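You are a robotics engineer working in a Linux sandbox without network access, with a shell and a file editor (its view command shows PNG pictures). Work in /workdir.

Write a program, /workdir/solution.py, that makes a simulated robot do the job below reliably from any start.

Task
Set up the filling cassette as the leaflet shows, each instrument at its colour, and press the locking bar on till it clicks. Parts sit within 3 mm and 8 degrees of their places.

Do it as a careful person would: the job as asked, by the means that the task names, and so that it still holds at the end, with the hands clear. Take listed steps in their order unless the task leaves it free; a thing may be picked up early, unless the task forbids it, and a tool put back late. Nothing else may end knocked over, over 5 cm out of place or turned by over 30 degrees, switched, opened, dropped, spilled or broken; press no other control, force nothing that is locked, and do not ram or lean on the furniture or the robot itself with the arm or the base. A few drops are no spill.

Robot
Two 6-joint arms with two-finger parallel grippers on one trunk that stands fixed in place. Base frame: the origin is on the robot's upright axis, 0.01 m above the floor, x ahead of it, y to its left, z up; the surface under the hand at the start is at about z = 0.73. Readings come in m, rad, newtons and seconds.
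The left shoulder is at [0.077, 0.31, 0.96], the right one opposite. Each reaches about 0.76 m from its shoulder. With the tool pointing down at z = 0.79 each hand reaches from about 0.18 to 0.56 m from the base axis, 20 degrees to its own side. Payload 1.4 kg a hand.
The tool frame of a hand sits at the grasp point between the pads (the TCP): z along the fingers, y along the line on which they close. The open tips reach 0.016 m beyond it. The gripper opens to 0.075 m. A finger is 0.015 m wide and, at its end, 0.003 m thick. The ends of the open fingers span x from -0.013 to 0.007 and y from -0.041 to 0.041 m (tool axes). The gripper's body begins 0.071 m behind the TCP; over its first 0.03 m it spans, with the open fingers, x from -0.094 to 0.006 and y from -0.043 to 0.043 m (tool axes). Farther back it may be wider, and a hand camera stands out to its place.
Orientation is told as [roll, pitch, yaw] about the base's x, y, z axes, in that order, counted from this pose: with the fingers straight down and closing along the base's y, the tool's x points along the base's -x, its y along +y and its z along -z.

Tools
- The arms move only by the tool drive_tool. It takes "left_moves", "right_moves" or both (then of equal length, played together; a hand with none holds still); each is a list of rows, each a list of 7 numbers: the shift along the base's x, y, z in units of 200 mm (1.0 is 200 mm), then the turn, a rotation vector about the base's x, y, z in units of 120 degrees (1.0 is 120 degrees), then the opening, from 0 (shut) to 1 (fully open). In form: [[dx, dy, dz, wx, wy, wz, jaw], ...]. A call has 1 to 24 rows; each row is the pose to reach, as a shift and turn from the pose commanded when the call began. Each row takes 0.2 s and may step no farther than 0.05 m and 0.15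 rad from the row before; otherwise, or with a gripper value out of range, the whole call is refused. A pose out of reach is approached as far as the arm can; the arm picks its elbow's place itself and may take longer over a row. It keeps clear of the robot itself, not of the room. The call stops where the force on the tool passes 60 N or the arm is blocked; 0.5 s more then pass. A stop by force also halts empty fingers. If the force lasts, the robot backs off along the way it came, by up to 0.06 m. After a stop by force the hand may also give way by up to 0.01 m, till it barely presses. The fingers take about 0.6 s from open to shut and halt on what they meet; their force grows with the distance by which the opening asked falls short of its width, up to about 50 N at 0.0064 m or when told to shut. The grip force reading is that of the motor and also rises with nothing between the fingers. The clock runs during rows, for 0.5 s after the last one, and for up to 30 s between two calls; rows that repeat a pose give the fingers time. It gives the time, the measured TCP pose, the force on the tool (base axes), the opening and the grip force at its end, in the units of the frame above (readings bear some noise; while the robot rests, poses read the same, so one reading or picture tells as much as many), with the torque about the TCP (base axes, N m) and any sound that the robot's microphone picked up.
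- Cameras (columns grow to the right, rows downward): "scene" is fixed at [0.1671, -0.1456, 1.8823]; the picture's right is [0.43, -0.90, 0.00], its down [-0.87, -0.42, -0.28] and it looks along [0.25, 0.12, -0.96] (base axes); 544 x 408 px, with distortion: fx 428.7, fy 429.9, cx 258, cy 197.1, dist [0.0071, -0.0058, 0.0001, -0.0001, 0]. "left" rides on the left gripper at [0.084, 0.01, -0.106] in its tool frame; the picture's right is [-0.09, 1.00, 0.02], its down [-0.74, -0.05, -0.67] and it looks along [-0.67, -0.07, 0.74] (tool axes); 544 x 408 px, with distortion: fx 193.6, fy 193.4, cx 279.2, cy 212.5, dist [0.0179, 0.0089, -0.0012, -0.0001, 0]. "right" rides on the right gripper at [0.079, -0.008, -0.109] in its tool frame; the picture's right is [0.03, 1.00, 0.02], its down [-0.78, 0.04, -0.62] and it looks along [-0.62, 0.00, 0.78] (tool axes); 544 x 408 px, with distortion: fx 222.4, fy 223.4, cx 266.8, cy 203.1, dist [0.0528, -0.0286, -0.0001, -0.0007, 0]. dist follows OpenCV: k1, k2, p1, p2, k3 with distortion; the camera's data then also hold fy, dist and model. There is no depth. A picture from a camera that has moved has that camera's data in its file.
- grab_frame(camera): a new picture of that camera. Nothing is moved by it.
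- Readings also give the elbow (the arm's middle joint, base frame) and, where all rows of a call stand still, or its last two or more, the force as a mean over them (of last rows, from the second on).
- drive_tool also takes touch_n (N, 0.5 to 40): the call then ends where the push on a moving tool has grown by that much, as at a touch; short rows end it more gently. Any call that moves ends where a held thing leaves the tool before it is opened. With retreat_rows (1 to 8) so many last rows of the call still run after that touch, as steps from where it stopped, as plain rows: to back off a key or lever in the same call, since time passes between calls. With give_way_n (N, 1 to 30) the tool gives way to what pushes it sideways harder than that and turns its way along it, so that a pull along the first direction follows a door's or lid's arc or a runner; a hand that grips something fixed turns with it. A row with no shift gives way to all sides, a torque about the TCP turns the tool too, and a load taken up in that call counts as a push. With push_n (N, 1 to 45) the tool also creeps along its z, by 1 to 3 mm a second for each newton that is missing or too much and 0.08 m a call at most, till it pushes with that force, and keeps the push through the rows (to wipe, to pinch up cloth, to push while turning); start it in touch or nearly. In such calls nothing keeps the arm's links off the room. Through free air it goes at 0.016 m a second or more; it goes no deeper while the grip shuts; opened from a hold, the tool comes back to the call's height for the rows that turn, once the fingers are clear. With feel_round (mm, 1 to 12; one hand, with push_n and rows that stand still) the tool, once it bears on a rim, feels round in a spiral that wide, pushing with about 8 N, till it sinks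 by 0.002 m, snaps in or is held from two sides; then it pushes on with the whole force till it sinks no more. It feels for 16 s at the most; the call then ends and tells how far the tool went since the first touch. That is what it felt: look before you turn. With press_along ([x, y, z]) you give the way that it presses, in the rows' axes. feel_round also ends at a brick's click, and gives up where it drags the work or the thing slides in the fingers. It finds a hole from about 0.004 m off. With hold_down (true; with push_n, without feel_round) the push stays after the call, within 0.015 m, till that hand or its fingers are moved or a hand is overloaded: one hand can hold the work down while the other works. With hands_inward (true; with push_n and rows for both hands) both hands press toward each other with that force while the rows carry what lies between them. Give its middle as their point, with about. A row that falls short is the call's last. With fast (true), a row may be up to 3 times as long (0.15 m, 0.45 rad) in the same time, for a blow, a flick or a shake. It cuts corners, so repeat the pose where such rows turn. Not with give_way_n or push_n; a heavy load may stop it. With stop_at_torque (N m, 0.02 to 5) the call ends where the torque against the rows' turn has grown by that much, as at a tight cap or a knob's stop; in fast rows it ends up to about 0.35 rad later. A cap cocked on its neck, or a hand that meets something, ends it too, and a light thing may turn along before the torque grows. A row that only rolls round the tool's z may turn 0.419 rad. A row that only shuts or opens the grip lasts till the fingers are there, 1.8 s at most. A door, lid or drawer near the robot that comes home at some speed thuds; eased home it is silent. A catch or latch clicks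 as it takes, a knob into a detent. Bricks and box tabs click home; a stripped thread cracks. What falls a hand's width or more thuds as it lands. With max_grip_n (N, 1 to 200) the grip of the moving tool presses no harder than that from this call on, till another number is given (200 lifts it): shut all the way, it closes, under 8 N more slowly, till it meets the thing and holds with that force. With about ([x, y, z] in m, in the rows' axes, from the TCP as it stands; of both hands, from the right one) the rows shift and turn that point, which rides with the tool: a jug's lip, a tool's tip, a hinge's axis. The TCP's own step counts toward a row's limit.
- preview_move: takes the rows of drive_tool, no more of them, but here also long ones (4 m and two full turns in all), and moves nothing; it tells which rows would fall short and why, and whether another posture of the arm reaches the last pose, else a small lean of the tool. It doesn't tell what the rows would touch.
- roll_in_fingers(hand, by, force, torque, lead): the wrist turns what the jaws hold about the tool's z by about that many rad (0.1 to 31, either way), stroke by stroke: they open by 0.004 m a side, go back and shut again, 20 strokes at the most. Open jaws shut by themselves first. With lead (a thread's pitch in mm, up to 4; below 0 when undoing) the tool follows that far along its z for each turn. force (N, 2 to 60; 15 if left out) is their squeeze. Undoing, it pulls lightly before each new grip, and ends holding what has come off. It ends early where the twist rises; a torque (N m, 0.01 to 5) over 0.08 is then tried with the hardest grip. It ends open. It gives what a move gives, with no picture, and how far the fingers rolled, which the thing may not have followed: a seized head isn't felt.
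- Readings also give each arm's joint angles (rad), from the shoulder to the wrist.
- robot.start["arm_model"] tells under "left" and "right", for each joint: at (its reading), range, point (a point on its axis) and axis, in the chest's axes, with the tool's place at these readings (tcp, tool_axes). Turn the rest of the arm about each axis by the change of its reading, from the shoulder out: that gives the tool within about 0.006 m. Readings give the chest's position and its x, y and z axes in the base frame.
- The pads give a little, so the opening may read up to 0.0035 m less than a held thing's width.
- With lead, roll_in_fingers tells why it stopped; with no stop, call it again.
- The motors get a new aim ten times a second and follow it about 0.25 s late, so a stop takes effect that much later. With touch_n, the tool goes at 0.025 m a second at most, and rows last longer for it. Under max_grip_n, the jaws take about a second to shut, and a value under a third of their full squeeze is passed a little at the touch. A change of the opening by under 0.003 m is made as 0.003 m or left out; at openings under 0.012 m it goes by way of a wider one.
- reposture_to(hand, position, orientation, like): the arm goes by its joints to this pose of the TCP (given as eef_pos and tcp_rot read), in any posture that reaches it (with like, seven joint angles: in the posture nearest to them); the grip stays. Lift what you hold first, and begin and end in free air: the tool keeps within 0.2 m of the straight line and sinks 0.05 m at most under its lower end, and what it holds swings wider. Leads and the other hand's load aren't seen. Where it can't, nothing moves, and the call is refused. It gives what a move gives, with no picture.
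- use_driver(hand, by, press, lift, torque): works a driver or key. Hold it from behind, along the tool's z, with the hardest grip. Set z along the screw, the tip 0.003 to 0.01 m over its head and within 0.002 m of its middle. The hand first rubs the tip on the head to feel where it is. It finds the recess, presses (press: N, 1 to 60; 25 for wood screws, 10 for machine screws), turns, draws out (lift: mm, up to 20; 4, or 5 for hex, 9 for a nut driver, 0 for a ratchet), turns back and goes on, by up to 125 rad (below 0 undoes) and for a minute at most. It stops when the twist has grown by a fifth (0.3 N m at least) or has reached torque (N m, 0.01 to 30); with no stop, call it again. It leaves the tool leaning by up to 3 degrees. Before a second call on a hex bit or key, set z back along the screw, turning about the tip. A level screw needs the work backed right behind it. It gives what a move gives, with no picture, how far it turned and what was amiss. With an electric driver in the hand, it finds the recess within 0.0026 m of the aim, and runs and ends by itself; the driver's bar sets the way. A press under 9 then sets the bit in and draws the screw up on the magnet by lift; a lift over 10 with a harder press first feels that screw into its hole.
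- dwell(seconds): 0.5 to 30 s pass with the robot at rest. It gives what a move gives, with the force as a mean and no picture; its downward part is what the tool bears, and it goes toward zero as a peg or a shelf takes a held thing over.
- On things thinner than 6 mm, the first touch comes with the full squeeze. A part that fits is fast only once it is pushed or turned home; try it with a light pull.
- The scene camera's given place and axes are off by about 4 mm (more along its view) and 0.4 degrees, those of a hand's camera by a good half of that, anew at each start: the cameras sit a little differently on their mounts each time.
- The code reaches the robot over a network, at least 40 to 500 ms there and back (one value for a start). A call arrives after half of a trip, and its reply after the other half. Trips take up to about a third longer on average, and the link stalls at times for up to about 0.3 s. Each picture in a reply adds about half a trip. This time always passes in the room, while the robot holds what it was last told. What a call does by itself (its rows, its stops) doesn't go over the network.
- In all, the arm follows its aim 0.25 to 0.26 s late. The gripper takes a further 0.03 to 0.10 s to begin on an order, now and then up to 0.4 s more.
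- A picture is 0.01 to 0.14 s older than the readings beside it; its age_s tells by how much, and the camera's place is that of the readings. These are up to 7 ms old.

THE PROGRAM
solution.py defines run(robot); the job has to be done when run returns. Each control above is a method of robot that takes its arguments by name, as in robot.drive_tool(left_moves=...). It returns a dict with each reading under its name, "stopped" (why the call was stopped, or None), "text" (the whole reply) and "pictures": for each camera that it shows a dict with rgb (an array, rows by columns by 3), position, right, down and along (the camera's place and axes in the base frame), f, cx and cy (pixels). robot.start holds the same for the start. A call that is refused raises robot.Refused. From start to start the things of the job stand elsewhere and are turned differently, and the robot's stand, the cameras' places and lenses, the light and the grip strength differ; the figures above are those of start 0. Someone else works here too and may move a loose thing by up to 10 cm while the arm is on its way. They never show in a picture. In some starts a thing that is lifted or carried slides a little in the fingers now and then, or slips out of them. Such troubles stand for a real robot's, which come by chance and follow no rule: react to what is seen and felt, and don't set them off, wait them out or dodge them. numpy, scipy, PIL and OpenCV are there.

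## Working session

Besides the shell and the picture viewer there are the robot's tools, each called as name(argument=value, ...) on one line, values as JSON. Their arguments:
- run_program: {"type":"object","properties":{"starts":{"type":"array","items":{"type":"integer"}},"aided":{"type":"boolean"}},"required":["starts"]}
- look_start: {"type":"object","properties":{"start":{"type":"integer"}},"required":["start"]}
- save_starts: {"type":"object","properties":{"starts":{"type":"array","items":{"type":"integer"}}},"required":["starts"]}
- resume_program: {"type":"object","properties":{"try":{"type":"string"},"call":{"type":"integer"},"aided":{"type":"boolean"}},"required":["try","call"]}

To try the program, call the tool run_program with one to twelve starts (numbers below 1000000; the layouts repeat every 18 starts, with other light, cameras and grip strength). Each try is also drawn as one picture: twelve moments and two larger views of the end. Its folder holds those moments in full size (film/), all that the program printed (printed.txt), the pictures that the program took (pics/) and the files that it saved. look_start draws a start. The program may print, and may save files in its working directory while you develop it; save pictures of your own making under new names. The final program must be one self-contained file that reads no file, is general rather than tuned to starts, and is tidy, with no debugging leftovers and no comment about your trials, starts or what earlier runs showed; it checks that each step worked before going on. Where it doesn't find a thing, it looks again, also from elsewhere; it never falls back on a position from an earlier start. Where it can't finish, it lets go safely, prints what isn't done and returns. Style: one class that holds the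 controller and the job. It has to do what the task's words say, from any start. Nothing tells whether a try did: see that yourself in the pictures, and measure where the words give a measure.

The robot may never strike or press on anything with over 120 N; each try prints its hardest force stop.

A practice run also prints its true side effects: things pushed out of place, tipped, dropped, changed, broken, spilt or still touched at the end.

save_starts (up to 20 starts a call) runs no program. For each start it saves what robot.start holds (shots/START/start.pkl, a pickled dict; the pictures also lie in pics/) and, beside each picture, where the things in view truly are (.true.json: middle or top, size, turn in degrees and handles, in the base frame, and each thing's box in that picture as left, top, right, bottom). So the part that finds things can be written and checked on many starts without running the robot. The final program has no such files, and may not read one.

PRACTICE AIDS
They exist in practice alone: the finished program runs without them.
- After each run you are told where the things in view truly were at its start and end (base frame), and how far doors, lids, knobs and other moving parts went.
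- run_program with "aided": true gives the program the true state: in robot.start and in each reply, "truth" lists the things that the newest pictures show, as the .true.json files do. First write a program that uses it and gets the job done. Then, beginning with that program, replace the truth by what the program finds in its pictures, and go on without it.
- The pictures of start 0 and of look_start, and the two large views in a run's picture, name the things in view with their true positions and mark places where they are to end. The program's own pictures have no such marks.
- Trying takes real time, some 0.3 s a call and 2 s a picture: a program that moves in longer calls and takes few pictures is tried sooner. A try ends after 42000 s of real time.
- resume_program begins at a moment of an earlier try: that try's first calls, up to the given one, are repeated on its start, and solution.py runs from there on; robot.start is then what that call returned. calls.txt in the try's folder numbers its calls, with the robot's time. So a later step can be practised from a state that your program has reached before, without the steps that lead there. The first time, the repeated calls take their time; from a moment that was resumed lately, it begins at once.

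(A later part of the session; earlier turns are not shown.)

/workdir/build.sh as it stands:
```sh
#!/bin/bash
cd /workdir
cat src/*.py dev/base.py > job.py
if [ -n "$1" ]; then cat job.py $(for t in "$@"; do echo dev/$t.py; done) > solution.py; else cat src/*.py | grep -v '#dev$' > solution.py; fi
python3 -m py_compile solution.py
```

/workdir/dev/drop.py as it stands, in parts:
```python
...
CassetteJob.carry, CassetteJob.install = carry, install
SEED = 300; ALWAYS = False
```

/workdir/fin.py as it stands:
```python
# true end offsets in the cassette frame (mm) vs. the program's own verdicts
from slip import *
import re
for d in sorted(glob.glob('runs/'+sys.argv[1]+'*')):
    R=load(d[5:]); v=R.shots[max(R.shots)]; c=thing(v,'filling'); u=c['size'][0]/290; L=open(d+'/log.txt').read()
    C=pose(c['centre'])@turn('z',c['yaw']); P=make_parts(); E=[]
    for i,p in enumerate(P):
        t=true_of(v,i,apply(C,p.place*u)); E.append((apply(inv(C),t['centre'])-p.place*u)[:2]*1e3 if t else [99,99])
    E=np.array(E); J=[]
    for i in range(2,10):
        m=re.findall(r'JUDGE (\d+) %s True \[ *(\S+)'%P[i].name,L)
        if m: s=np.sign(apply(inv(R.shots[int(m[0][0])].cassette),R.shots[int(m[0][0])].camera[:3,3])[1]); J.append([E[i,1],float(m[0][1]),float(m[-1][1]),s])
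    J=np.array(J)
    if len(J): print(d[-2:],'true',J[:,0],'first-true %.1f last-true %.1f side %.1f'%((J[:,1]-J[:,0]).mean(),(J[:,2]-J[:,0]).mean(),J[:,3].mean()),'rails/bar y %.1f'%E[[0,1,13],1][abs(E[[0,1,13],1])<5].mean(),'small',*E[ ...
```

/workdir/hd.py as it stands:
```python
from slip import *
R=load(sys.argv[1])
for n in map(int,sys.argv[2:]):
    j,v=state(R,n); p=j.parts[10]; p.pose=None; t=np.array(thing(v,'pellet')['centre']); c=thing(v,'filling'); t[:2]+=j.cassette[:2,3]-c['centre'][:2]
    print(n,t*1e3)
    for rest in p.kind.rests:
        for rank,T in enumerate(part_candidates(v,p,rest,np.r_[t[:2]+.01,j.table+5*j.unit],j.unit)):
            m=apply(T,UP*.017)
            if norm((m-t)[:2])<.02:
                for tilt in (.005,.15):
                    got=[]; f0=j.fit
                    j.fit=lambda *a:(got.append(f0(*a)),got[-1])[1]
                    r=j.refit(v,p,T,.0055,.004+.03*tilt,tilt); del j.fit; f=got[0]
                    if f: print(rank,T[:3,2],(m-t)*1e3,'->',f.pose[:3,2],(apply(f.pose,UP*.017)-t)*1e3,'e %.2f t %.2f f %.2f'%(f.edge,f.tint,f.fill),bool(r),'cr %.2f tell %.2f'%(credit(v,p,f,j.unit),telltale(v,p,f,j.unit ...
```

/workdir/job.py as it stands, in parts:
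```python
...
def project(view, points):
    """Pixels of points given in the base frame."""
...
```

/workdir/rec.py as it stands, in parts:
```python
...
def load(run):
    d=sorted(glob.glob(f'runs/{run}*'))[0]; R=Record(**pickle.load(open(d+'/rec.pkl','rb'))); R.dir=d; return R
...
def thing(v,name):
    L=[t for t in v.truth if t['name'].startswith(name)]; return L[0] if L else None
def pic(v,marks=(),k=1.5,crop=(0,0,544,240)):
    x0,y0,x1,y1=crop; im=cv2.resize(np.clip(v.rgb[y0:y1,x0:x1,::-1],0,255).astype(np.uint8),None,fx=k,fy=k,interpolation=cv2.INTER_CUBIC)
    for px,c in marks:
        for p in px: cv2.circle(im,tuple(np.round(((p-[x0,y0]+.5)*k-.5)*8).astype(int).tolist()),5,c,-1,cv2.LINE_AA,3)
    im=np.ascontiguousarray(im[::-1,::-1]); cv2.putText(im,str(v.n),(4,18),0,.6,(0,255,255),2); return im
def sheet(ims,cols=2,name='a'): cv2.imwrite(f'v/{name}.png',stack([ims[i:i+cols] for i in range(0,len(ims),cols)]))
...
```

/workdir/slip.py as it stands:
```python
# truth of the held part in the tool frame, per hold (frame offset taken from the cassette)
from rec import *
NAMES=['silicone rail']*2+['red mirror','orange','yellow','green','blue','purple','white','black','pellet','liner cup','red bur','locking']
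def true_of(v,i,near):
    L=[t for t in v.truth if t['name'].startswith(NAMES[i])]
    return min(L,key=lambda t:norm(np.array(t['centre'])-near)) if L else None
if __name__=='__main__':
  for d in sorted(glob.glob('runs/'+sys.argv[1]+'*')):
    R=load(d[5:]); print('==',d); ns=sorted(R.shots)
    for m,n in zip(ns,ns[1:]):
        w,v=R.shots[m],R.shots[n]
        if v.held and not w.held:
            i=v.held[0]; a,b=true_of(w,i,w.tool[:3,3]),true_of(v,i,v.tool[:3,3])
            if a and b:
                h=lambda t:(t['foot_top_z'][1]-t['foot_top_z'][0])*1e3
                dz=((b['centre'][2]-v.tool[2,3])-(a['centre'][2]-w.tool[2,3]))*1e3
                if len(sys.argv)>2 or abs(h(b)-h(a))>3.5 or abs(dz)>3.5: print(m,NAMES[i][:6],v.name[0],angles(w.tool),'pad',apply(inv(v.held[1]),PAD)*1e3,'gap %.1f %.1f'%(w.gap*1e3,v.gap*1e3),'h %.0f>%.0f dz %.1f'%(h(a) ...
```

```bash
cd /workdir && export OMP_NUM_THREADS=1; python3 hd.py 017_start23 337 339 | grep -v -E '\[ ?-?0\. +-?0\. +-?1\.\] \[' | cut -c1-170; python3 hd.py 020_start38 434 | cut -c1-170;  python3 hd.py 014_start8 630 | cut -c1-170; python3 - <<'E'
from slip import *
ims=[]
for r,n,j,v,q,yaw in pickle.load(open('hcases_lying.pkl','rb')):
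    if (r[1:3],n) in (('14',2934),('14',630),('14',657),('17',337),('17',339),('17',447),('18',445),('20',434)):
        x,y=project(v,q).astype(int); x=np.clip(x,50,494); y=np.clip(y,40,368); ims.append(pic(v,k=3,crop=(x-50,y-40,x+50,y+40)))
sheet(ims,4)
E
```

```text
337 [ 495.4 -314.3  761. ]
0 [ 1.  -0.3  0. ] [-6.5 -1.8 -1.7] -> [ 0.9 -0.4 -0. ] [-6.  -2.6 -0.9] e 0.62 t 0.10 f 0.90 True cr 0.26 tell 1.36 False
0 [ 1.  -0.3  0. ] [-6.5 -1.8 -1.7] -> [ 0.9 -0.3 -0.1] [-7.5 -2.  -1.1] e 0.63 t 0.07 f 0.87 True cr 0.26 tell 1.33 False
1 [-1.   0.3  0. ] [-5.5 -2.2 -1.7] -> [-0.9  0.4  0. ] [-5.6 -2.8 -1.1] e 0.41 t 0.06 f 0.85 True cr 0.02 tell 1.29 False
1 [-1.   0.3  0. ] [-5.5 -2.2 -1.7] -> [-0.9  0.4  0.1] [-6.4 -2.4 -1.3] e 0.41 t 0.06 f 0.85 True cr 0.02 tell 1.27 False
9 [-1.   0.3  0. ] [-5.5 -2.2 -1.7] -> [-0.9  0.4  0. ] [-5.6 -2.8 -1.1] e 0.41 t 0.06 f 0.85 True cr 0.02 tell 1.29 False
9 [-1.   0.3  0. ] [-5.5 -2.2 -1.7] -> [-0.9  0.4  0.1] [-6.4 -2.4 -1.3] e 0.41 t 0.06 f 0.85 True cr 0.02 tell 1.27 False
10 [ 1.  -0.3  0. ] [-6.5 -1.8 -1.7] -> [ 0.9 -0.4 -0. ] [-6.  -2.6 -0.9] e 0.62 t 0.10 f 0.90 True cr 0.26 tell 1.36 False
10 [ 1.  -0.3  0. ] [-6.5 -1.8 -1.7] -> [ 0.9 -0.3 -0.1] [-7.5 -2.  -1.1] e 0.63 t 0.07 f 0.87 True cr 0.26 tell 1.33 False
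339 [ 495.4 -314.3  761. ]
0 [ 1.  -0.3  0. ] [-6.5  0.2 -1.7] -> [ 0.9 -0.4 -0. ] [-5.9 -0.8 -1.4] e 0.57 t 0.13 f 0.93 True cr 0.07 tell 0.48 False
0 [ 1.  -0.3  0. ] [-6.5  0.2 -1.7] -> [ 0.9 -0.4 -0. ] [-6.3 -0.5 -1.7] e 0.64 t 0.11 f 0.91 True cr 0.13 tell 0.50 False
2 [-1.   0.3  0. ] [-5.5 -0.2 -1.7] -> [ 0.9 -0.4  0. ] [-5.3 -0.7 -2.8] e 0.48 t 0.11 f 0.91 True cr -0.03 tell 0.51 False
2 [-1.   0.3  0. ] [-5.5 -0.2 -1.7] -> [ 0.9 -0.4 -0. ] [-6.6 -0.4 -1.8] e 0.35 t 0.11 f 0.92 True cr -0.13 tell 0.59 False
9 [-1.   0.3  0. ] [-5.5 -0.2 -1.7] -> [ 0.9 -0.4  0. ] [-5.3 -0.7 -2.8] e 0.48 t 0.11 f 0.91 True cr -0.03 tell 0.51 False
9 [-1.   0.3  0. ] [-5.5 -0.2 -1.7] -> [ 0.9 -0.4 -0. ] [-6.6 -0.4 -1.8] e 0.35 t 0.11 f 0.92 True cr -0.13 tell 0.59 False
11 [ 1.  -0.3  0. ] [-6.5  0.2 -1.7] -> [ 0.9 -0.4 -0. ] [-5.9 -0.8 -1.4] e 0.57 t 0.13 f 0.93 True cr 0.07 tell 0.48 False
11 [ 1.  -0.3  0. ] [-6.5  0.2 -1.7] -> [ 0.9 -0.4 -0. ] [-6.3 -0.5 -1.7] e 0.64 t 0.11 f 0.91 True cr 0.13 tell 0.50 False
434 [ 569.9 -273.4  754. ]
3 [0. 0. 1.] [-10.    6.    3.6] -> [-0.  0.  1.] [-9.5  6.5  3. ] e 0.28 t -0.07 f 0.72 False cr -0.24 tell 3.78 False
3 [0. 0. 1.] [-10.    6.    3.6] -> [ 0.2 -0.1  1. ] [-11.5   8.9   2.7] e 0.32 t -0.12 f 0.67 False cr -0.36 tell 0.69 False
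2 [1.  0.3 0. ] [-10.8  -3.6  -2.2] -> [ 1.   0.2 -0. ] [-11.5  -4.   -1.8] e 0.46 t -0.07 f 0.73 False cr -0.06 tell 3.55 True
2 [1.  0.3 0. ] [-10.8  -3.6  -2.2] -> [ 1.   0.2 -0.1] [-15.1  -3.8   2.4] e 0.54 t -0.04 f 0.76 True cr 0.05 tell 3.38 True
11 [-1.  -0.3  0. ] [-13.2  -4.4  -2.2] -> [-1.  -0.2 -0. ] [-10.8  11.2  -1.1] e 0.31 t -0.22 f 0.58 False cr -0.36 tell 1.16 False
11 [-1.  -0.3  0. ] [-13.2  -4.4  -2.2] -> [-1.  -0.2 -0. ] [-8.4 -4.3 -5.9] e 0.36 t -0.07 f 0.73 False cr -0.16 tell 3.46 True
630 [ 532.3 -391.1  749. ]
0 [ 1.  -0.3  0. ] [-8.9 -3.7 -2.6] -> [ 0.9 -0.3 -0. ] [-8.9 -4.2 -3.2] e 0.41 t 0.06 f 0.86 True cr -0.08 tell 0.74 False
0 [ 1.  -0.3  0. ] [-8.9 -3.7 -2.6] -> [ 0.9 -0.3 -0. ] [-8.8 -4.2 -3.4] e 0.44 t 0.05 f 0.85 True cr -0.02 tell 0.83 False
1 [-1.   0.3  0. ] [-7.1 -4.3 -2.6] -> [ 0.9 -0.4  0. ] [-8.6 -3.9 -2.2] e 0.49 t 0.06 f 0.86 True cr 0.00 tell 0.71 False
1 [-1.   0.3  0. ] [-7.1 -4.3 -2.6] -> [ 0.9 -0.4 -0. ] [-8.4 -3.9 -2.4] e 0.41 t 0.06 f 0.86 True cr -0.07 tell 0.73 False
9 [-1.   0.3  0. ] [-7.1 -4.3 -2.6] -> [ 0.9 -0.4  0. ] [-8.6 -3.9 -2.2] e 0.49 t 0.06 f 0.86 True cr 0.00 tell 0.71 False
9 [-1.   0.3  0. ] [-7.1 -4.3 -2.6] -> [ 0.9 -0.4 -0. ] [-8.4 -3.9 -2.4] e 0.41 t 0.06 f 0.86 True cr -0.07 tell 0.73 False
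10 [ 1.  -0.3  0. ] [-8.9 -3.7 -2.6] -> [ 0.9 -0.3 -0. ] [-8.9 -4.2 -3.2] e 0.41 t 0.06 f 0.86 True cr -0.08 tell 0.74 False
10 [ 1.  -0.3  0. ] [-8.9 -3.7 -2.6] -> [ 0.9 -0.3 -0. ] [-8.8 -4.2 -3.4] e 0.44 t 0.05 f 0.85 True cr -0.02 tell 0.83 False
```

View /workdir/v/a.png

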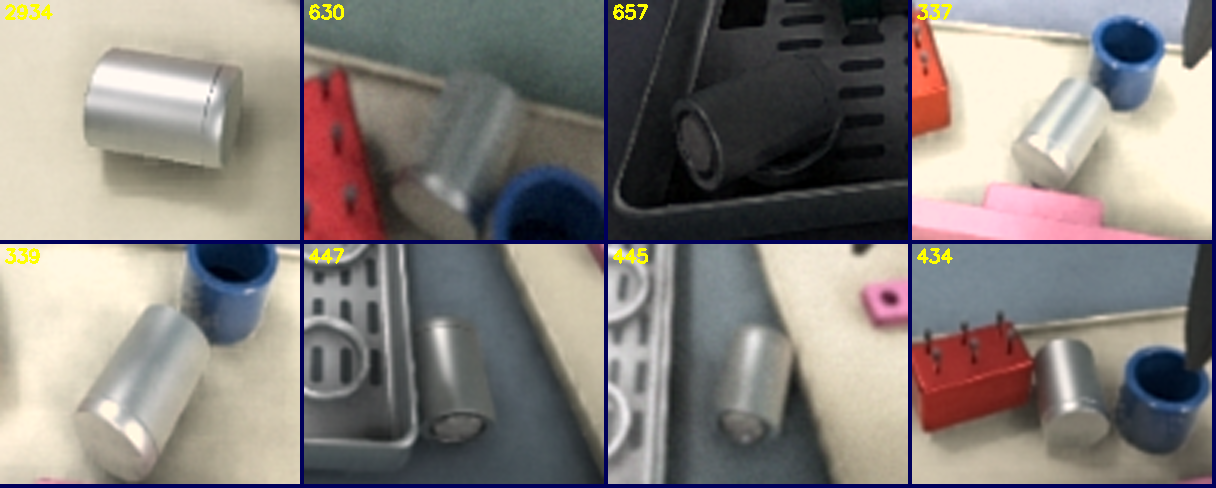

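```bash
cd /workdir && ./build.sh full drop gap
```

```text
(no output)
```

run_program(starts=[34,25], aided=true)

```text
start 34: the program ran to its end; ended at 548 s after 310 calls; force stops 0; side effects: none; picture: runs/027_start34/film.png
truly, at the start (base frame, m): filling cassette middle [0.393, -0.106, 0.753], turned -88.0 degrees; silicone rail middle [0.305, -0.424, 0.751], turned 91.0 degrees; silicone rail middle [0.347, -0.399, 0.751], turned 93.0 degrees; red mirror middle [0.378, 0.154, 0.756], turned -91.0 degrees; orange explorer middle [0.382, 0.275, 0.756], turned 89.0 degrees; yellow pocket probe middle [0.377, 0.093, 0.756], turned -91.0 degrees; green excavator middle [0.382, 0.306, 0.756], turned -91.0 degrees; blue plugger middle [0.38, 0.215, 0.756], turned -91.0 degrees; purple burnisher middle [0.378, 0.123, 0.756], turned -91.0 degrees; white liner applicator middle [0.381, 0.246, 0.756], turned 89.0 degrees; black composite paddle middle [0.379, 0.184, 0.756], turned -91.0 degrees; red bur stand middle [0.441, -0.352, 0.76], turned 92.0 degrees; liner cup middle [0.458, -0.422, 0.755], turned -148.0 degrees; pellet holder middle [0.448, -0.476, 0.758], turned 180.0 degrees; locking bar middle [0.396, -0.433, 0.751], turned 94.0 degrees; grey drying tray middle [0.38, 0.199, 0.748], turned -91.0 degrees
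truly, at the end (base frame, m): filling cassette middle [0.394, -0.115, 0.753], turned -86.0 degrees; silicone rail middle [0.351, -0.093, 0.751], turned 94.0 degrees; silicone rail middle [0.435, -0.087, 0.751], turned 94.0 degrees; red mirror middle [0.386, 0.006, 0.756], turned 94.0 degrees; orange explorer middle [0.387, -0.021, 0.756], turned 94.0 degrees; yellow pocket probe middle [0.39, -0.048, 0.756], turned -86.0 degrees; green excavator middle [0.391, -0.077, 0.756], turned -86.0 degrees; blue plugger middle [0.382, 0.225, 0.756], turned -92.0 degrees; purple burnisher middle [0.378, 0.133, 0.756], turned -92.0 degrees; white liner applicator middle [0.384, 0.256, 0.756], turned 87.0 degrees; black composite paddle middle [0.381, 0.193, 0.756], turned -92.0 degrees; red bur stand middle [0.441, -0.352, 0.76], turned 92.0 degrees; liner cup middle [0.458, -0.422, 0.755], turned -148.0 degrees; pellet holder middle [0.448, -0.476, 0.758], turned 180.0 degrees; locking bar middle [0.396, -0.434, 0.751], turned 94.0 degrees; cassette leaflet middle [0.692, -0.117, 0.867], turned -79.0 degrees

real 600 s, 310 calls, 96 pictures, not seated: ['blue instrument', 'purple instrument', 'white instrument', 'black instrument', 'pellet holder', 'liner cup', 'bur stand', 'locking bar']

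start 25: the program ran to its end; ended at 478 s after 281 calls; force stops 0; side effects: none; picture: runs/027_start25/film.png
truly, at the start (base frame, m): filling cassette middle [0.358, 0.003, 0.761], turned -87.0 degrees; silicone rail middle [0.311, -0.283, 0.759], turned 91.0 degrees; silicone rail middle [0.355, -0.279, 0.759], turned 87.0 degrees; red mirror middle [0.393, 0.281, 0.764], turned -85.0 degrees; orange explorer middle [0.396, 0.253, 0.764], turned -85.0 degrees; yellow pocket probe middle [0.398, 0.225, 0.764], turned -85.0 degrees; green excavator middle [0.381, 0.421, 0.764], turned -85.0 degrees; blue plugger middle [0.388, 0.338, 0.764], turned -85.0 degrees; purple burnisher middle [0.386, 0.366, 0.764], turned -85.0 degrees; white liner applicator middle [0.383, 0.393, 0.764], turned -85.0 degrees; black composite paddle middle [0.391, 0.309, 0.764], turned -85.0 degrees; red bur stand middle [0.456, -0.222, 0.768], turned 116.0 degrees; liner cup middle [0.442, -0.269, 0.763], turned 9.0 degrees; pellet holder middle [0.446, -0.388, 0.767], turned -39.0 degrees; locking bar middle [0.382, -0.286, 0.759], turned -94.0 degrees; grey drying tray middle [0.389, 0.323, 0.757], turned -85.0 degrees
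truly, at the end (base frame, m): filling cassette middle [0.358, 0.003, 0.761], turned -87.0 degrees; silicone rail middle [0.317, 0.024, 0.76], turned 93.0 degrees; silicone rail middle [0.396, 0.028, 0.76], turned 93.0 degrees; red mirror middle [0.353, 0.115, 0.764], turned -87.0 degrees; orange explorer middle [0.352, 0.089, 0.764], turned -87.0 degrees; yellow pocket probe middle [0.355, 0.065, 0.764], turned -87.0 degrees; green excavator middle [0.356, 0.039, 0.764], turned -87.0 degrees; blue plugger middle [0.388, 0.338, 0.764], turned -85.0 degrees; red bur stand middle [0.456, -0.222, 0.768], turned 116.0 degrees; liner cup middle [0.442, -0.269, 0.763], turned 9.0 degrees; pellet holder middle [0.446, -0.388, 0.767], turned -39.0 degrees; locking bar middle [0.382, -0.286, 0.759], turned -94.0 degrees; cassette leaflet middle [0.664, -0.007, 0.877], turned -94.0 degrees; cream fittings tray middle [0.385, -0.3, 0.749], turned -91.0 degrees; grey drying tray middle [0.389, 0.323, 0.757], turned -85.0 degrees

real 531 s, 281 calls, 94 pictures, not seated: ['blue instrument', 'purple instrument', 'white instrument', 'black instrument', 'pellet holder', 'liner cup', 'bur stand', 'locking bar']
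```

```bash
cd /workdir && cp solution_v7.py solution.py; for s in 34 25; do echo == $s; grep -E 'ROOM|dragged|SETBACK|DROP' runs/027_start$s/log.txt | grep -v 'for a test' | sed 's/  */ /g' | cut -c1-110; done
```

```text
== 34
DROP 98 red instrument
ROOM 102 drying tray left yaw -90 pitch 5 roll 0 [ 0. 14. 0.]
 dragged [ 1. 12.5 -0.9 -98.8 6.2 -19. ] 0.0125 [-3.4, -0.4, -0.2]
SETBACK 117 no grip brings the red instrument to its place
DROP 180 orange instrument
ROOM 184 cassette left yaw -86 pitch 10 roll -0 [ 0.9 -14. -0. ]
 dragged [ 0.7 -13.5 0.6 63. 10. 24.6] 0.003 [-2.7, 7.1, 0.8]
SETBACK 200 no grip brings the orange instrument to its place
== 25
DROP 105 red instrument
DROP 173 orange instrument
DROP 211 yellow instrument
DROP 254 green instrument
```

```bash
cd /workdir && export OMP_NUM_THREADS=1; python3 - <<'E'
from slip import *
R=load('027_start34'); print(thing(R.shots[max(R.shots)],'red m'))
E
sed -i 's/SEED = 300/SEED = 400/' dev/drop.py; ./build.sh full drop
```

```text
{'name': 'red mirror', 'centre': [0.386, 0.006, 0.756], 'size': [0.021, 0.175, 0.011], 'yaw': 94.0, 'tilt': 165, 'foot_top_z': [0.748, 0.764]}
```

run_program(starts=[36,37,39,40,41,43,46,47], aided=true)

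```text
start 36: the program ran to its end; ended at 1538 s after 758 calls; force stops 0; side effects: none; picture: runs/028_start36/film.png
truly, at the start (base frame, m): filling cassette middle [0.468, -0.162, 0.749], turned 98.0 degrees; silicone rail middle [0.468, -0.479, 0.747], turned 89.0 degrees; silicone rail middle [0.501, -0.474, 0.747], turned 93.0 degrees; red mirror middle [0.487, 0.116, 0.752], turned -84.0 degrees; orange explorer middle [0.478, 0.206, 0.752], turned -84.0 degrees; yellow pocket probe middle [0.493, 0.056, 0.752], turned -84.0 degrees; green excavator middle [0.471, 0.266, 0.752], turned -84.0 degrees; blue plugger middle [0.481, 0.176, 0.752], turned -84.0 degrees; purple burnisher middle [0.49, 0.086, 0.752], turned -84.0 degrees; white liner applicator middle [0.475, 0.235, 0.752], turned -84.0 degrees; black composite paddle middle [0.484, 0.145, 0.752], turned -84.0 degrees; red bur stand middle [0.608, -0.372, 0.756], turned 10.0 degrees; liner cup middle [0.587, -0.458, 0.751], turned -168.0 degrees; pellet holder middle [0.626, -0.559, 0.754], turned -9.0 degrees; locking bar middle [0.546, -0.482, 0.747], turned 99.0 degrees; grey drying tray middle [0.482, 0.161, 0.744], turned -84.0 degrees
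truly, at the end (base frame, m): filling cassette middle [0.468, -0.162, 0.749], turned 98.0 degrees; silicone rail middle [0.513, -0.18, 0.747], turned -82.0 degrees; silicone rail middle [0.43, -0.192, 0.747], turned 98.0 degrees; red mirror middle [0.484, -0.28, 0.752], turned 97.0 degrees; orange explorer middle [0.479, -0.253, 0.752], turned -82.0 degrees; yellow pocket probe middle [0.477, -0.226, 0.752], turned -81.0 degrees; green excavator middle [0.472, -0.2, 0.752], turned -82.0 degrees; blue plugger middle [0.47, -0.172, 0.752], turned -82.0 degrees; purple burnisher middle [0.464, -0.146, 0.752], turned -82.0 degrees; white liner applicator middle [0.463, -0.119, 0.752], turned -82.0 degrees; black composite paddle middle [0.458, -0.092, 0.752], turned -82.0 degrees; red bur stand middle [0.395, -0.049, 0.756], turned 98.0 degrees; liner cup middle [0.455, -0.041, 0.751], turned -37.0 degrees; pellet holder middle [0.514, -0.033, 0.755], turned 152.0 degrees; locking bar middle [0.471, -0.186, 0.768], turned 98.0 degrees; cream fittings tray middle [0.531, -0.472, 0.736], turned -87.0 degrees
The cassette is set up, and the locking bar has clicked.
real 1737 s, 758 calls, 228 pictures, not seated: []

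start 37: the program ran to its end; ended at 887 s after 521 calls; force stops 0; side effects: none; picture: runs/028_start37/film.png
truly, at the start (base frame, m): filling cassette middle [0.45, 0.002, 0.751], turned -86.0 degrees; silicone rail middle [0.385, -0.34, 0.749], turned 97.0 degrees; silicone rail middle [0.416, -0.331, 0.749], turned -79.0 degrees; red mirror middle [0.427, 0.271, 0.754], turned -79.0 degrees; orange explorer middle [0.41, 0.362, 0.754], turned -79.0 degrees; yellow pocket probe middle [0.439, 0.211, 0.754], turned -79.0 degrees; green excavator middle [0.399, 0.421, 0.754], turned -79.0 degrees; blue plugger middle [0.416, 0.332, 0.754], turned -79.0 degrees; purple burnisher middle [0.433, 0.241, 0.754], turned -79.0 degrees; white liner applicator middle [0.405, 0.391, 0.754], turned -79.0 degrees; black composite paddle middle [0.422, 0.301, 0.754], turned -79.0 degrees; red bur stand middle [0.515, -0.25, 0.758], turned 154.0 degrees; liner cup middle [0.506, -0.304, 0.753], turned 144.0 degrees; pellet holder middle [0.529, -0.395, 0.756], turned 120.0 degrees; locking bar middle [0.471, -0.321, 0.749], turned 95.0 degrees; grey drying tray middle [0.419, 0.316, 0.746], turned -79.0 degrees
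truly, at the end (base frame, m): filling cassette middle [0.448, 0.011, 0.751], turned -88.0 degrees; silicone rail middle [0.405, 0.035, 0.749], turned 92.0 degrees; silicone rail middle [0.489, 0.037, 0.749], turned -88.0 degrees; red mirror middle [0.444, 0.132, 0.754], turned 92.0 degrees; orange explorer middle [0.445, 0.105, 0.754], turned -88.0 degrees; yellow pocket probe middle [0.446, 0.078, 0.754], turned -88.0 degrees; green excavator middle [0.446, 0.049, 0.754], turned -88.0 degrees; blue plugger middle [0.447, 0.022, 0.754], turned -88.0 degrees; purple burnisher middle [0.447, -0.005, 0.754], turned -88.0 degrees; white liner applicator middle [0.45, -0.033, 0.754], turned 92.0 degrees; black composite paddle middle [0.449, -0.061, 0.754], turned -88.0 degrees; red bur stand middle [0.647, -0.179, 0.745], turned 76.0 degrees; liner cup middle [0.448, -0.113, 0.753], turned 21.0 degrees; pellet holder middle [0.388, -0.115, 0.757], turned -160.0 degrees; locking bar middle [0.471, -0.321, 0.749], turned 95.0 degrees; grey drying tray middle [0.419, 0.316, 0.746], turned -79.0 degrees
Stopped: no grip brings the bur stand to its place. Not done: bur stand, locking bar.
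real 1138 s, 521 calls, 170 pictures, not seated: ['bur stand', 'locking bar']

start 39: the program ran to its end; ended at 1366 s after 742 calls; force stops 0; side effects: none; picture: runs/028_start39/film.png
truly, at the start (base frame, m): filling cassette middle [0.394, -0.124, 0.752], turned -91.0 degrees; silicone rail middle [0.289, -0.443, 0.75], turned 96.0 degrees; silicone rail middle [0.339, -0.434, 0.75], turned 101.0 degrees; red mirror middle [0.373, 0.153, 0.755], turned -84.0 degrees; orange explorer middle [0.363, 0.245, 0.755], turned -84.0 degrees; yellow pocket probe middle [0.38, 0.094, 0.755], turned -84.0 degrees; green excavator middle [0.357, 0.305, 0.755], turned -84.0 degrees; blue plugger middle [0.367, 0.215, 0.755], turned -84.0 degrees; purple burnisher middle [0.377, 0.124, 0.755], turned -84.0 degrees; white liner applicator middle [0.36, 0.275, 0.755], turned -84.0 degrees; black composite paddle middle [0.37, 0.184, 0.755], turned -84.0 degrees; red bur stand middle [0.438, -0.378, 0.76], turned 85.0 degrees; liner cup middle [0.429, -0.441, 0.754], turned 169.0 degrees; pellet holder middle [0.423, -0.504, 0.758], turned -104.0 degrees; locking bar middle [0.385, -0.449, 0.75], turned 92.0 degrees; cream fittings tray middle [0.371, -0.445, 0.739], turned -86.0 degrees
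truly, at the end (base frame, m): filling cassette middle [0.394, -0.124, 0.752], turned -91.0 degrees; silicone rail middle [0.436, -0.1, 0.75], turned 89.0 degrees; silicone rail middle [0.352, -0.098, 0.75], turned 89.0 degrees; red mirror middle [0.394, -0.003, 0.755], turned -91.0 degrees; orange explorer middle [0.395, -0.03, 0.755], turned -91.0 degrees; yellow pocket probe middle [0.394, -0.058, 0.755], turned -91.0 degrees; green excavator middle [0.394, -0.086, 0.755], turned -91.0 degrees; blue plugger middle [0.394, -0.113, 0.755], turned -91.0 degrees; purple burnisher middle [0.394, -0.14, 0.755], turned -91.0 degrees; white liner applicator middle [0.393, -0.168, 0.755], turned -91.0 degrees; black composite paddle middle [0.393, -0.195, 0.755], turned -91.0 degrees; red bur stand middle [0.449, -0.248, 0.76], turned -91.0 degrees; liner cup middle [0.388, -0.248, 0.754], turned -135.0 degrees; pellet holder middle [0.328, -0.246, 0.758], turned -110.0 degrees; locking bar middle [0.394, -0.099, 0.772], turned 89.0 degrees; cream fittings tray middle [0.371, -0.445, 0.739], turned -86.0 degrees
The cassette is set up, and the locking bar has clicked.
real 1766 s, 742 calls, 242 pictures, not seated: []

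start 40: the program ran to its end; ended at 1310 s after 770 calls; force stops 0; side effects: none; picture: runs/028_start40/film.png
truly, at the start (base frame, m): filling cassette middle [0.505, -0.052, 0.76], turned -94.0 degrees; silicone rail middle [0.497, -0.378, 0.759], turned 106.0 degrees; silicone rail middle [0.534, -0.392, 0.759], turned -76.0 degrees; red mirror middle [0.51, 0.2, 0.763], turned -98.0 degrees; orange explorer middle [0.522, 0.283, 0.763], turned -98.0 degrees; yellow pocket probe middle [0.503, 0.145, 0.763], turned -98.0 degrees; green excavator middle [0.529, 0.338, 0.763], turned -98.0 degrees; blue plugger middle [0.518, 0.255, 0.763], turned -98.0 degrees; purple burnisher middle [0.514, 0.227, 0.763], turned 82.0 degrees; white liner applicator middle [0.525, 0.31, 0.763], turned -98.0 degrees; black composite paddle middle [0.506, 0.173, 0.763], turned 82.0 degrees; red bur stand middle [0.589, -0.282, 0.768], turned 37.0 degrees; liner cup middle [0.612, -0.35, 0.763], turned -16.0 degrees; pellet holder middle [0.661, -0.398, 0.766], turned -108.0 degrees; locking bar middle [0.574, -0.369, 0.759], turned 109.0 degrees; cream fittings tray middle [0.563, -0.367, 0.749], turned -73.0 degrees
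truly, at the end (base frame, m): filling cassette middle [0.505, -0.052, 0.76], turned -94.0 degrees; silicone rail middle [0.469, -0.026, 0.759], turned 86.0 degrees; silicone rail middle [0.546, -0.031, 0.759], turned 86.0 degrees; red mirror middle [0.512, 0.058, 0.763], turned -93.0 degrees; orange explorer middle [0.512, 0.034, 0.763], turned -94.0 degrees; yellow pocket probe middle [0.509, 0.009, 0.763], turned -94.0 degrees; green excavator middle [0.509, -0.017, 0.763], turned 86.0 degrees; blue plugger middle [0.505, -0.041, 0.763], turned -94.0 degrees; purple burnisher middle [0.502, -0.066, 0.763], turned 86.0 degrees; white liner applicator middle [0.503, -0.092, 0.763], turned -94.0 degrees; black composite paddle middle [0.5, -0.116, 0.763], turned 86.0 degrees; red bur stand middle [0.551, -0.168, 0.767], turned 86.0 degrees; liner cup middle [0.494, -0.165, 0.763], turned 57.0 degrees; pellet holder middle [0.441, -0.161, 0.766], turned -18.0 degrees; locking bar middle [0.507, -0.029, 0.779], turned 86.0 degrees; cream fittings tray middle [0.563, -0.367, 0.749], turned -73.0 degrees
The cassette is set up, and the locking bar has clicked.
real 1645 s, 770 calls, 247 pictures, not seated: []

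start 41: the program ran to its end; ended at 979 s after 595 calls; force stops 2, the hardest at 64 N; side effects: none; picture: runs/028_start41/film.png
truly, at the start (base frame, m): filling cassette middle [0.414, 0.006, 0.761], turned -87.0 degrees; silicone rail middle [0.347, -0.31, 0.759], turned 95.0 degrees; silicone rail middle [0.394, -0.318, 0.759], turned -80.0 degrees; red mirror middle [0.45, 0.264, 0.765], turned -89.0 degrees; orange explorer middle [0.448, 0.354, 0.765], turned -89.0 degrees; yellow pocket probe middle [0.452, 0.204, 0.765], turned -89.0 degrees; green excavator middle [0.447, 0.413, 0.765], turned -89.0 degrees; blue plugger middle [0.451, 0.234, 0.765], turned -89.0 degrees; purple burnisher middle [0.449, 0.324, 0.765], turned -89.0 degrees; white liner applicator middle [0.448, 0.383, 0.765], turned -89.0 degrees; black composite paddle middle [0.45, 0.293, 0.765], turned -89.0 degrees; red bur stand middle [0.513, -0.244, 0.769], turned -58.0 degrees; liner cup middle [0.516, -0.322, 0.763], turned 93.0 degrees; pellet holder middle [0.534, -0.367, 0.767], turned 61.0 degrees; locking bar middle [0.465, -0.305, 0.757], turned 92.0 degrees; cream fittings tray middle [0.445, -0.309, 0.748], turned -84.0 degrees
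truly, at the end (base frame, m): filling cassette middle [0.414, -0.011, 0.761], turned -84.0 degrees; silicone rail middle [0.37, 0.01, 0.759], turned 96.0 degrees; silicone rail middle [0.452, 0.018, 0.759], turned -84.0 degrees; red mirror middle [0.401, 0.108, 0.764], turned -84.0 degrees; orange explorer middle [0.404, 0.08, 0.764], turned -84.0 degrees; yellow pocket probe middle [0.408, 0.054, 0.764], turned 96.0 degrees; green excavator middle [0.41, 0.027, 0.764], turned -84.0 degrees; blue plugger middle [0.414, 0.001, 0.764], turned -84.0 degrees; purple burnisher middle [0.415, -0.025, 0.764], turned -84.0 degrees; white liner applicator middle [0.419, -0.053, 0.764], turned 96.0 degrees; black composite paddle middle [0.435, 0.293, 0.765], turned -88.0 degrees; red bur stand middle [0.513, -0.244, 0.769], turned -58.0 degrees; liner cup middle [0.516, -0.322, 0.763], turned 93.0 degrees; pellet holder middle [0.534, -0.367, 0.767], turned 61.0 degrees; locking bar middle [0.465, -0.305, 0.757], turned 92.0 degrees; cream fittings tray middle [0.445, -0.309, 0.748], turned -84.0 degrees
Stopped: the fingers met something on their way down. Not done: black instrument, pellet holder, liner cup, bur stand, locking bar.
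real 1202 s, 595 calls, 178 pictures, not seated: ['black instrument', 'pellet holder', 'liner cup', 'bur stand', 'locking bar']

start 43: the program ran to its end; ended at 1705 s after 782 calls; force stops 0; side effects: none; picture: runs/028_start43/film.png
truly, at the start (base frame, m): filling cassette middle [0.358, 0.003, 0.761], turned -87.0 degrees; silicone rail middle [0.311, -0.283, 0.759], turned 91.0 degrees; silicone rail middle [0.355, -0.279, 0.759], turned 87.0 degrees; red mirror middle [0.393, 0.281, 0.764], turned -85.0 degrees; orange explorer middle [0.396, 0.253, 0.764], turned -85.0 degrees; yellow pocket probe middle [0.398, 0.225, 0.764], turned -85.0 degrees; green excavator middle [0.381, 0.421, 0.764], turned -85.0 degrees; blue plugger middle [0.388, 0.338, 0.764], turned -85.0 degrees; purple burnisher middle [0.386, 0.366, 0.764], turned -85.0 degrees; white liner applicator middle [0.383, 0.393, 0.764], turned -85.0 degrees; black composite paddle middle [0.391, 0.309, 0.764], turned -85.0 degrees; red bur stand middle [0.456, -0.222, 0.768], turned 116.0 degrees; liner cup middle [0.442, -0.269, 0.763], turned 9.0 degrees; pellet holder middle [0.446, -0.388, 0.767], turned -39.0 degrees; locking bar middle [0.382, -0.286, 0.759], turned -94.0 degrees; cream fittings tray middle [0.385, -0.3, 0.749], turned -91.0 degrees
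truly, at the end (base frame, m): filling cassette middle [0.358, 0.003, 0.761], turned -87.0 degrees; silicone rail middle [0.396, 0.028, 0.76], turned 93.0 degrees; silicone rail middle [0.317, 0.024, 0.76], turned 93.0 degrees; red mirror middle [0.352, 0.115, 0.764], turned -87.0 degrees; orange explorer middle [0.354, 0.089, 0.764], turned -87.0 degrees; yellow pocket probe middle [0.355, 0.064, 0.764], turned -87.0 degrees; green excavator middle [0.356, 0.038, 0.764], turned -87.0 degrees; blue plugger middle [0.357, 0.014, 0.764], turned -87.0 degrees; purple burnisher middle [0.358, -0.012, 0.764], turned -87.0 degrees; white liner applicator middle [0.36, -0.038, 0.764], turned 93.0 degrees; black composite paddle middle [0.36, -0.062, 0.764], turned -87.0 degrees; red bur stand middle [0.417, -0.109, 0.768], turned -87.0 degrees; liner cup middle [0.361, -0.112, 0.764], turned -177.0 degrees; pellet holder middle [0.305, -0.115, 0.767], turned -21.0 degrees; locking bar middle [0.357, 0.026, 0.78], turned -87.0 degrees; cream fittings tray middle [0.385, -0.3, 0.749], turned -91.0 degrees
The cassette is set up, and the locking bar has clicked.
real 2016 s, 782 calls, 255 pictures, not seated: []

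start 46: the program ran to its end; ended at 1512 s after 864 calls; force stops 0; side effects: none; picture: runs/028_start46/film.png
truly, at the start (base frame, m): filling cassette middle [0.506, -0.07, 0.756], turned 155.0 degrees; silicone rail middle [0.428, -0.379, 0.754], turned 80.0 degrees; silicone rail middle [0.468, -0.395, 0.754], turned 83.0 degrees; red mirror middle [0.517, 0.193, 0.759], turned -87.0 degrees; orange explorer middle [0.512, 0.28, 0.759], turned -87.0 degrees; yellow pocket probe middle [0.521, 0.135, 0.759], turned -87.0 degrees; green excavator middle [0.509, 0.338, 0.759], turned -87.0 degrees; blue plugger middle [0.514, 0.251, 0.759], turned -87.0 degrees; purple burnisher middle [0.519, 0.165, 0.759], turned -87.0 degrees; white liner applicator middle [0.511, 0.308, 0.759], turned -87.0 degrees; black composite paddle middle [0.516, 0.221, 0.759], turned -87.0 degrees; red bur stand middle [0.571, -0.355, 0.763], turned -131.0 degrees; liner cup middle [0.569, -0.42, 0.758], turned 60.0 degrees; pellet holder middle [0.563, -0.521, 0.762], turned 31.0 degrees; locking bar middle [0.511, -0.407, 0.754], turned 87.0 degrees; cream fittings tray middle [0.496, -0.406, 0.744], turned -93.0 degrees
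truly, at the end (base frame, m): filling cassette middle [0.506, -0.07, 0.756], turned 155.0 degrees; silicone rail middle [0.544, -0.044, 0.754], turned 155.0 degrees; silicone rail middle [0.51, -0.116, 0.754], turned 155.0 degrees; red mirror middle [0.609, -0.119, 0.759], turned 155.0 degrees; orange explorer middle [0.586, -0.109, 0.759], turned -25.0 degrees; yellow pocket probe middle [0.562, -0.098, 0.759], turned -25.0 degrees; green excavator middle [0.539, -0.086, 0.759], turned 155.0 degrees; blue plugger middle [0.515, -0.075, 0.759], turned 155.0 degrees; purple burnisher middle [0.492, -0.064, 0.759], turned 155.0 degrees; white liner applicator middle [0.469, -0.054, 0.759], turned 155.0 degrees; black composite paddle middle [0.445, -0.041, 0.759], turned -25.0 degrees; red bur stand middle [0.377, -0.071, 0.763], turned 155.0 degrees; liner cup middle [0.402, -0.018, 0.758], turned 25.0 degrees; pellet holder middle [0.425, 0.033, 0.762], turned 33.0 degrees; locking bar middle [0.528, -0.08, 0.775], turned 155.0 degrees; cream fittings tray middle [0.496, -0.406, 0.744], turned -93.0 degrees
The cassette is set up, and the locking bar has clicked.
real 1874 s, 864 calls, 267 pictures, not seated: []

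start 47: the program ran to its end; ended at 1410 s after 744 calls; force stops 0; side effects: none; picture: runs/028_start47/film.png
truly, at the start (base frame, m): filling cassette middle [0.479, -0.121, 0.749], turned 178.0 degrees; silicone rail middle [0.424, -0.468, 0.748], turned 92.0 degrees; silicone rail middle [0.478, -0.438, 0.748], turned 90.0 degrees; red mirror middle [0.495, 0.144, 0.752], turned -76.0 degrees; orange explorer middle [0.475, 0.226, 0.752], turned -76.0 degrees; yellow pocket probe middle [0.51, 0.09, 0.752], turned -76.0 degrees; green excavator middle [0.462, 0.28, 0.752], turned -76.0 degrees; blue plugger middle [0.482, 0.199, 0.752], turned -76.0 degrees; purple burnisher middle [0.503, 0.117, 0.752], turned -76.0 degrees; white liner applicator middle [0.469, 0.252, 0.752], turned -76.0 degrees; black composite paddle middle [0.489, 0.171, 0.752], turned -76.0 degrees; red bur stand middle [0.556, -0.377, 0.757], turned -91.0 degrees; liner cup middle [0.572, -0.449, 0.752], turned 16.0 degrees; pellet holder middle [0.552, -0.531, 0.755], turned 173.0 degrees; locking bar middle [0.51, -0.464, 0.748], turned 89.0 degrees; cream fittings tray middle [0.498, -0.454, 0.738], turned -94.0 degrees
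truly, at the end (base frame, m): filling cassette middle [0.479, -0.121, 0.749], turned 178.0 degrees; silicone rail middle [0.503, -0.084, 0.748], turned 178.0 degrees; silicone rail middle [0.5, -0.161, 0.748], turned 178.0 degrees; red mirror middle [0.589, -0.125, 0.752], turned 177.0 degrees; orange explorer middle [0.564, -0.125, 0.752], turned 177.0 degrees; yellow pocket probe middle [0.54, -0.123, 0.752], turned -2.0 degrees; green excavator middle [0.514, -0.124, 0.752], turned 178.0 degrees; blue plugger middle [0.49, -0.121, 0.752], turned 178.0 degrees; purple burnisher middle [0.464, -0.12, 0.752], turned 178.0 degrees; white liner applicator middle [0.439, -0.12, 0.752], turned -3.0 degrees; black composite paddle middle [0.414, -0.117, 0.752], turned 178.0 degrees; red bur stand middle [0.364, -0.17, 0.756], turned 177.0 degrees; liner cup middle [0.367, -0.114, 0.752], turned 171.0 degrees; pellet holder middle [0.369, -0.059, 0.755], turned 70.0 degrees; locking bar middle [0.502, -0.122, 0.768], turned 178.0 degrees; cream fittings tray middle [0.498, -0.454, 0.738], turned -94.0 degrees
The cassette is set up, and the locking bar has clicked.
real 1633 s, 744 calls, 232 pictures, not seated: []
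```

```bash
cd /workdir && cp solution_v7.py solution.py; export OMP_NUM_THREADS=1; python3 drops.py 028; python3 fin.py 028
```

```text
== 028_start36
  ok: rai rai t90 whi bla pel lin bur t94 loc t91
== 028_start37
  494 bur st [186 182 12] y164 t90 Sff!498no grip Sff!502no grip Sff!no grip Sff!no grip Sff!no grip Sff!no grip 
  ok: red whi pel lin t110!!
== 028_start39
  ok: rai t89 red bla pel t58!! lin t90 bur t52 loc
== 028_start40
  ok: rai t91 rai gre bla!! pel lin bur t90 loc
== 028_start41
  ok: rai rai t90! ora yel! whi!
== 028_start43
  ok: rai! yel gre whi bla pel! lin t180!!!! bur t112 loc
== 028_start46
  ok: rai rai ora blu pur bla pel lin t164!! bur loc
== 028_start47
  ok: rai ora pur whi bla pel t90 lin t90 bur t90 loc
36 true [ 0.6  1.8 -0.   1.3 -0.6  1.7 -1.   0.2] first-true -0.4 last-true -0.4 side 1.0 rails/bar y 0.0 small [-0.1 -1.2] [ 0.2 -0.9] [ 0.6 -0.5]
37 true [ 0.2  0.3  0.3 -0.7 -0.6 -1.6  0.5 -1.5] first-true 0.6 last-true 0.6 side -1.0 rails/bar y -0.1 small [ 0.4 -1.1] [ 0.5 -1.2] [ 73.4 134.2]
39 true [-2.1 -0.6 -1.2 -0.7 -0.2  0.3 -0.2  0.2] first-true 1.1 last-true 0.4 side -1.0 rails/bar y -0.4 small [ 0.1 -0.8] [ 1.  -0.7] [-0.  -0.7]
40 true [-0.7  1.  -0.3  1.5 -0.8 -2.   0.8 -0.5] first-true -0.0 last-true 0.0 side -1.0 rails/bar y 0.7 small [0.6 1.5] [ 0.9 -0.2] [-0.1  1.1]
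41 true [-0.5 -0.4  0.8 -0.   1.3 -0.5  0.6] first-true 0.2 last-true 0.2 side -1.0 rails/bar y -0.4 small [246. 144.] [199.3  72. ] [121.4  17.4]
43 true [-0.1  0.5  0.2 -0.2 -0.4 -0.8 -0.1 -1.4] first-true 0.2 last-true 0.2 side -1.0 rails/bar y -0.1 small [ 0.9 -0.6] [ 0.8 -0.1] [ 0.8 -0.6]
46 true [ 0.9  1.5  1.7  0.6  0.7  0.5  1.1 -0.5] first-true -0.3 last-true 0.0 side 1.0 rails/bar y 0.0 small [0.3 0.7] [-0.4 -0.2] [-0.1  0.6]
47 true [ 0.2  1.  -0.1  1.8 -0.4 -0.5  0.4 -1.7] first-true 0.0 last-true 0.2 side 1.0 rails/bar y 0.5 small [-0.5 -0.4] [-0.4 -0.2] [0.7 0.1]
```

```bash
cd /workdir && export OMP_NUM_THREADS=1; grep -E 'ROOM|dragged|SETBACK|DROP|STOPPED|PLAN|at grasp|found' runs/028_start41/log.txt | grep -v 'for a test' | sed 's/  */ /g; s/ instrument//' | cut -c1-120 | awk '/DROP.*yellow/{p=1} p'; python3 - <<'E'
from slip import *
R=load('028_start37'); print(thing(R.shots[max(R.shots)],'red m'))
E
```

```text
DROP 283 yellow
 found 285 yellow [440.7 160.3 746.7] [0. 0. 1.]
ROOM 285 cassette left yaw -88 pitch 5 roll -0 [ 0.4 -14. -0. ]
 at grasp [-0.5 0.3 -1.3 1.6 -0.8 2.3]
 dragged [ -0.9 -12.9 0.2 27.8 4.1 23.9] 0.0029 [3.7, -3.6, -0.2]
SETBACK 299 no grip brings the yellow to its place
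 found 304 yellow [440.6 161.8 745.7] [0. 0. 1.]
PLAN 304 yellow left yaw 0 pitch 20 roll 0 > yaw 2 pitch 20 roll -0 cost 1.4 [0. 0. 4.5] 
 at grasp [ 0.1 0.2 1. -1.9 0.6 4. ]
PLAN 325 green left yaw 0 pitch 5 roll 0 > yaw 4 pitch 5 roll 0 cost 0.1 [ 0. 0. -0.7] 
 at grasp [-0.6 -0.1 -1.5 -1.1 -3.3 2.3]
PLAN 347 blue left yaw 0 pitch 5 roll 0 > yaw 3 pitch 5 roll 0 cost 0.1 [ 0. 0. -0.7] 
 at grasp [0.1 0.2 0.6 2.4 5.5 0.8]
PLAN 370 purple left yaw 0 pitch 5 roll 0 > yaw 3 pitch 5 roll -0 cost 0.1 [-0. 0. -0.7] 
 at grasp [ 0.2 0.5 -0.6 0.1 0.5 3.2]
PLAN 392 purple right yaw 3 pitch 5 roll -0 > yaw 4 pitch 5 roll -0 cost 0.1 [ 0. 0. -0.7] 
 at grasp [-0.3 0. -0.8 -0.4 -1.4 -3.1]
PLAN 412 white left yaw 0 pitch 10 roll 0 > yaw 4 pitch 10 roll 0 cost 0.1 [ 0. 0. -0.2] 
 at grasp [ 0.9 -0.1 -0.4 0. -2.5 1.1]
DROP 426 white
 found 430 white [434.1 161.5 745.7] [0. 0. 1.]
PLAN 430 white left yaw -6 pitch 20 roll 0 > yaw 4 pitch 20 roll 0 cost 6.0 [20.7 0. 4.5] 
ROOM 432 cassette left yaw -86 pitch 5 roll -0 [ 1. -14. -0.]
 at grasp [-0.2 0.9 -0.7 -2.3 1.6 2.4]
 dragged [ -0.4 -12.8 0.8 61.6 5.1 21.1] 0.0029 [3.4, -5.0, 1.9]
SETBACK 447 no grip brings the white to its place
 found 452 white [432.4 159.1 745.7] [0. 0. 1.]
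PLAN 452 white left yaw -1 pitch 20 roll 0 > yaw 4 pitch 20 roll -0 cost 1.6 [0. 0. 4.5] 
 at grasp [-0.4 -0.4 0. 1.8 -2.1 -0.8]
PLAN 476 black left yaw 0 pitch 25 roll 0 > yaw 5 pitch 25 roll -0 cost 1.7 [-20.7 -0. 1. ] 
 at grasp [-0.4 0.5 0.2 -0.7 -1. 5.9]
 STOPPED 489 stopped in row 5 (left hand): the held thing left the tool; the commanded pose is now the measured one
SETBACK 489 stopped in row 5 (left hand): the held thing left the tool; the commanded pose is now the measured one
 found 492 black [436. 291.9 759.9] [0. 0. 1.]
 found 494 black [435.5 289.8 760.9] [0. 0. 1.]
PLAN 494 black left yaw 1 pitch 25 roll 0 > yaw 5 pitch 25 roll -0 cost 2.2 [-20.7 0. 1. ] 
 STOPPED 503 stopped in row 1 (left hand): the force on the tool passed its limit at 63 N (the readings are from after t
SETBACK 503 stopped in row 1 (left hand): the force on the tool passed its limit at 63 N (the readings are from after th
 found 507 black [435.4 291.9 760.1] [0. 0. 1.]
 found 509 black [435.1 289.9 761.8] [0. 0. 1.]
PLAN 509 black left yaw 0 pitch 25 roll 0 > yaw 5 pitch 25 roll -0 cost 2.0 [-20.7 0. 1. ] 
 STOPPED 517 stopped in row 1 (left hand): the force on the tool passed its limit at 64 N (the readings are from after t
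SETBACK 517 stopped in row 1 (left hand): the force on the tool passed its limit at 64 N (the readings are from after th
 found 521 black [435.3 291.6 759.9] [0. 0. 1.]
 found 523 black [435.2 289.6 760.9] [0. 0. 1.]
PLAN 523 black left yaw 1 pitch 10 roll -11 > yaw 6 pitch 10 roll -11 cost 2.6 [-20.7 -0.1 -0.3] 
 at grasp [ -4.6 -1.1 7.3 -11.2 19.3 6.4]
SETBACK 537 the fingers met something on their way down
 found 539 black [435. 290.2 760.4] [0. 0. 1.]
 found 541 black [434.8 291.8 760.3] [0. 0. 1.]
PLAN 541 black left yaw 1 pitch 10 roll -11 > yaw 6 pitch 10 roll -11 cost 2.3 [-20.7 -0.1 -0.3] 
 at grasp [ -5.2 -0.6 8. -11.5 24.8 5.2]
SETBACK 555 the fingers met something on their way down
 found 557 black [435.2 290.2 760.3] [0. 0. 1.]
 found 559 black [434.7 291.4 760. ] [0. 0. 1.]
PLAN 559 black left yaw 1 pitch 15 roll 0 > yaw 5 pitch 15 roll -0 cost 3.3 [-20.7 0. 0.3] 
 at grasp [-4.9 0.8 6.9 4. 22.2 2.6]
SETBACK 573 the fingers met something on their way down
 found 575 black [435. 291.6 760.5] [0. 0. 1.]
 found 577 black [435.4 290.7 761.7] [0. 0. 1.]
PLAN 577 black left yaw 0 pitch 20 roll 0 > yaw 5 pitch 20 roll -0 cost 2.6 [-20.7 0. 0.7] 
 at grasp [-3.8 0.3 5.7 3.6 18.6 0.7]
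SETBACK 592 the fingers met something on their way down
{'name': 'red mirror', 'centre': [0.444, 0.132, 0.754], 'size': [0.021, 0.174, 0.011], 'yaw': 92.0, 'tilt': 135, 'foot_top_z': [0.743, 0.765]}
```

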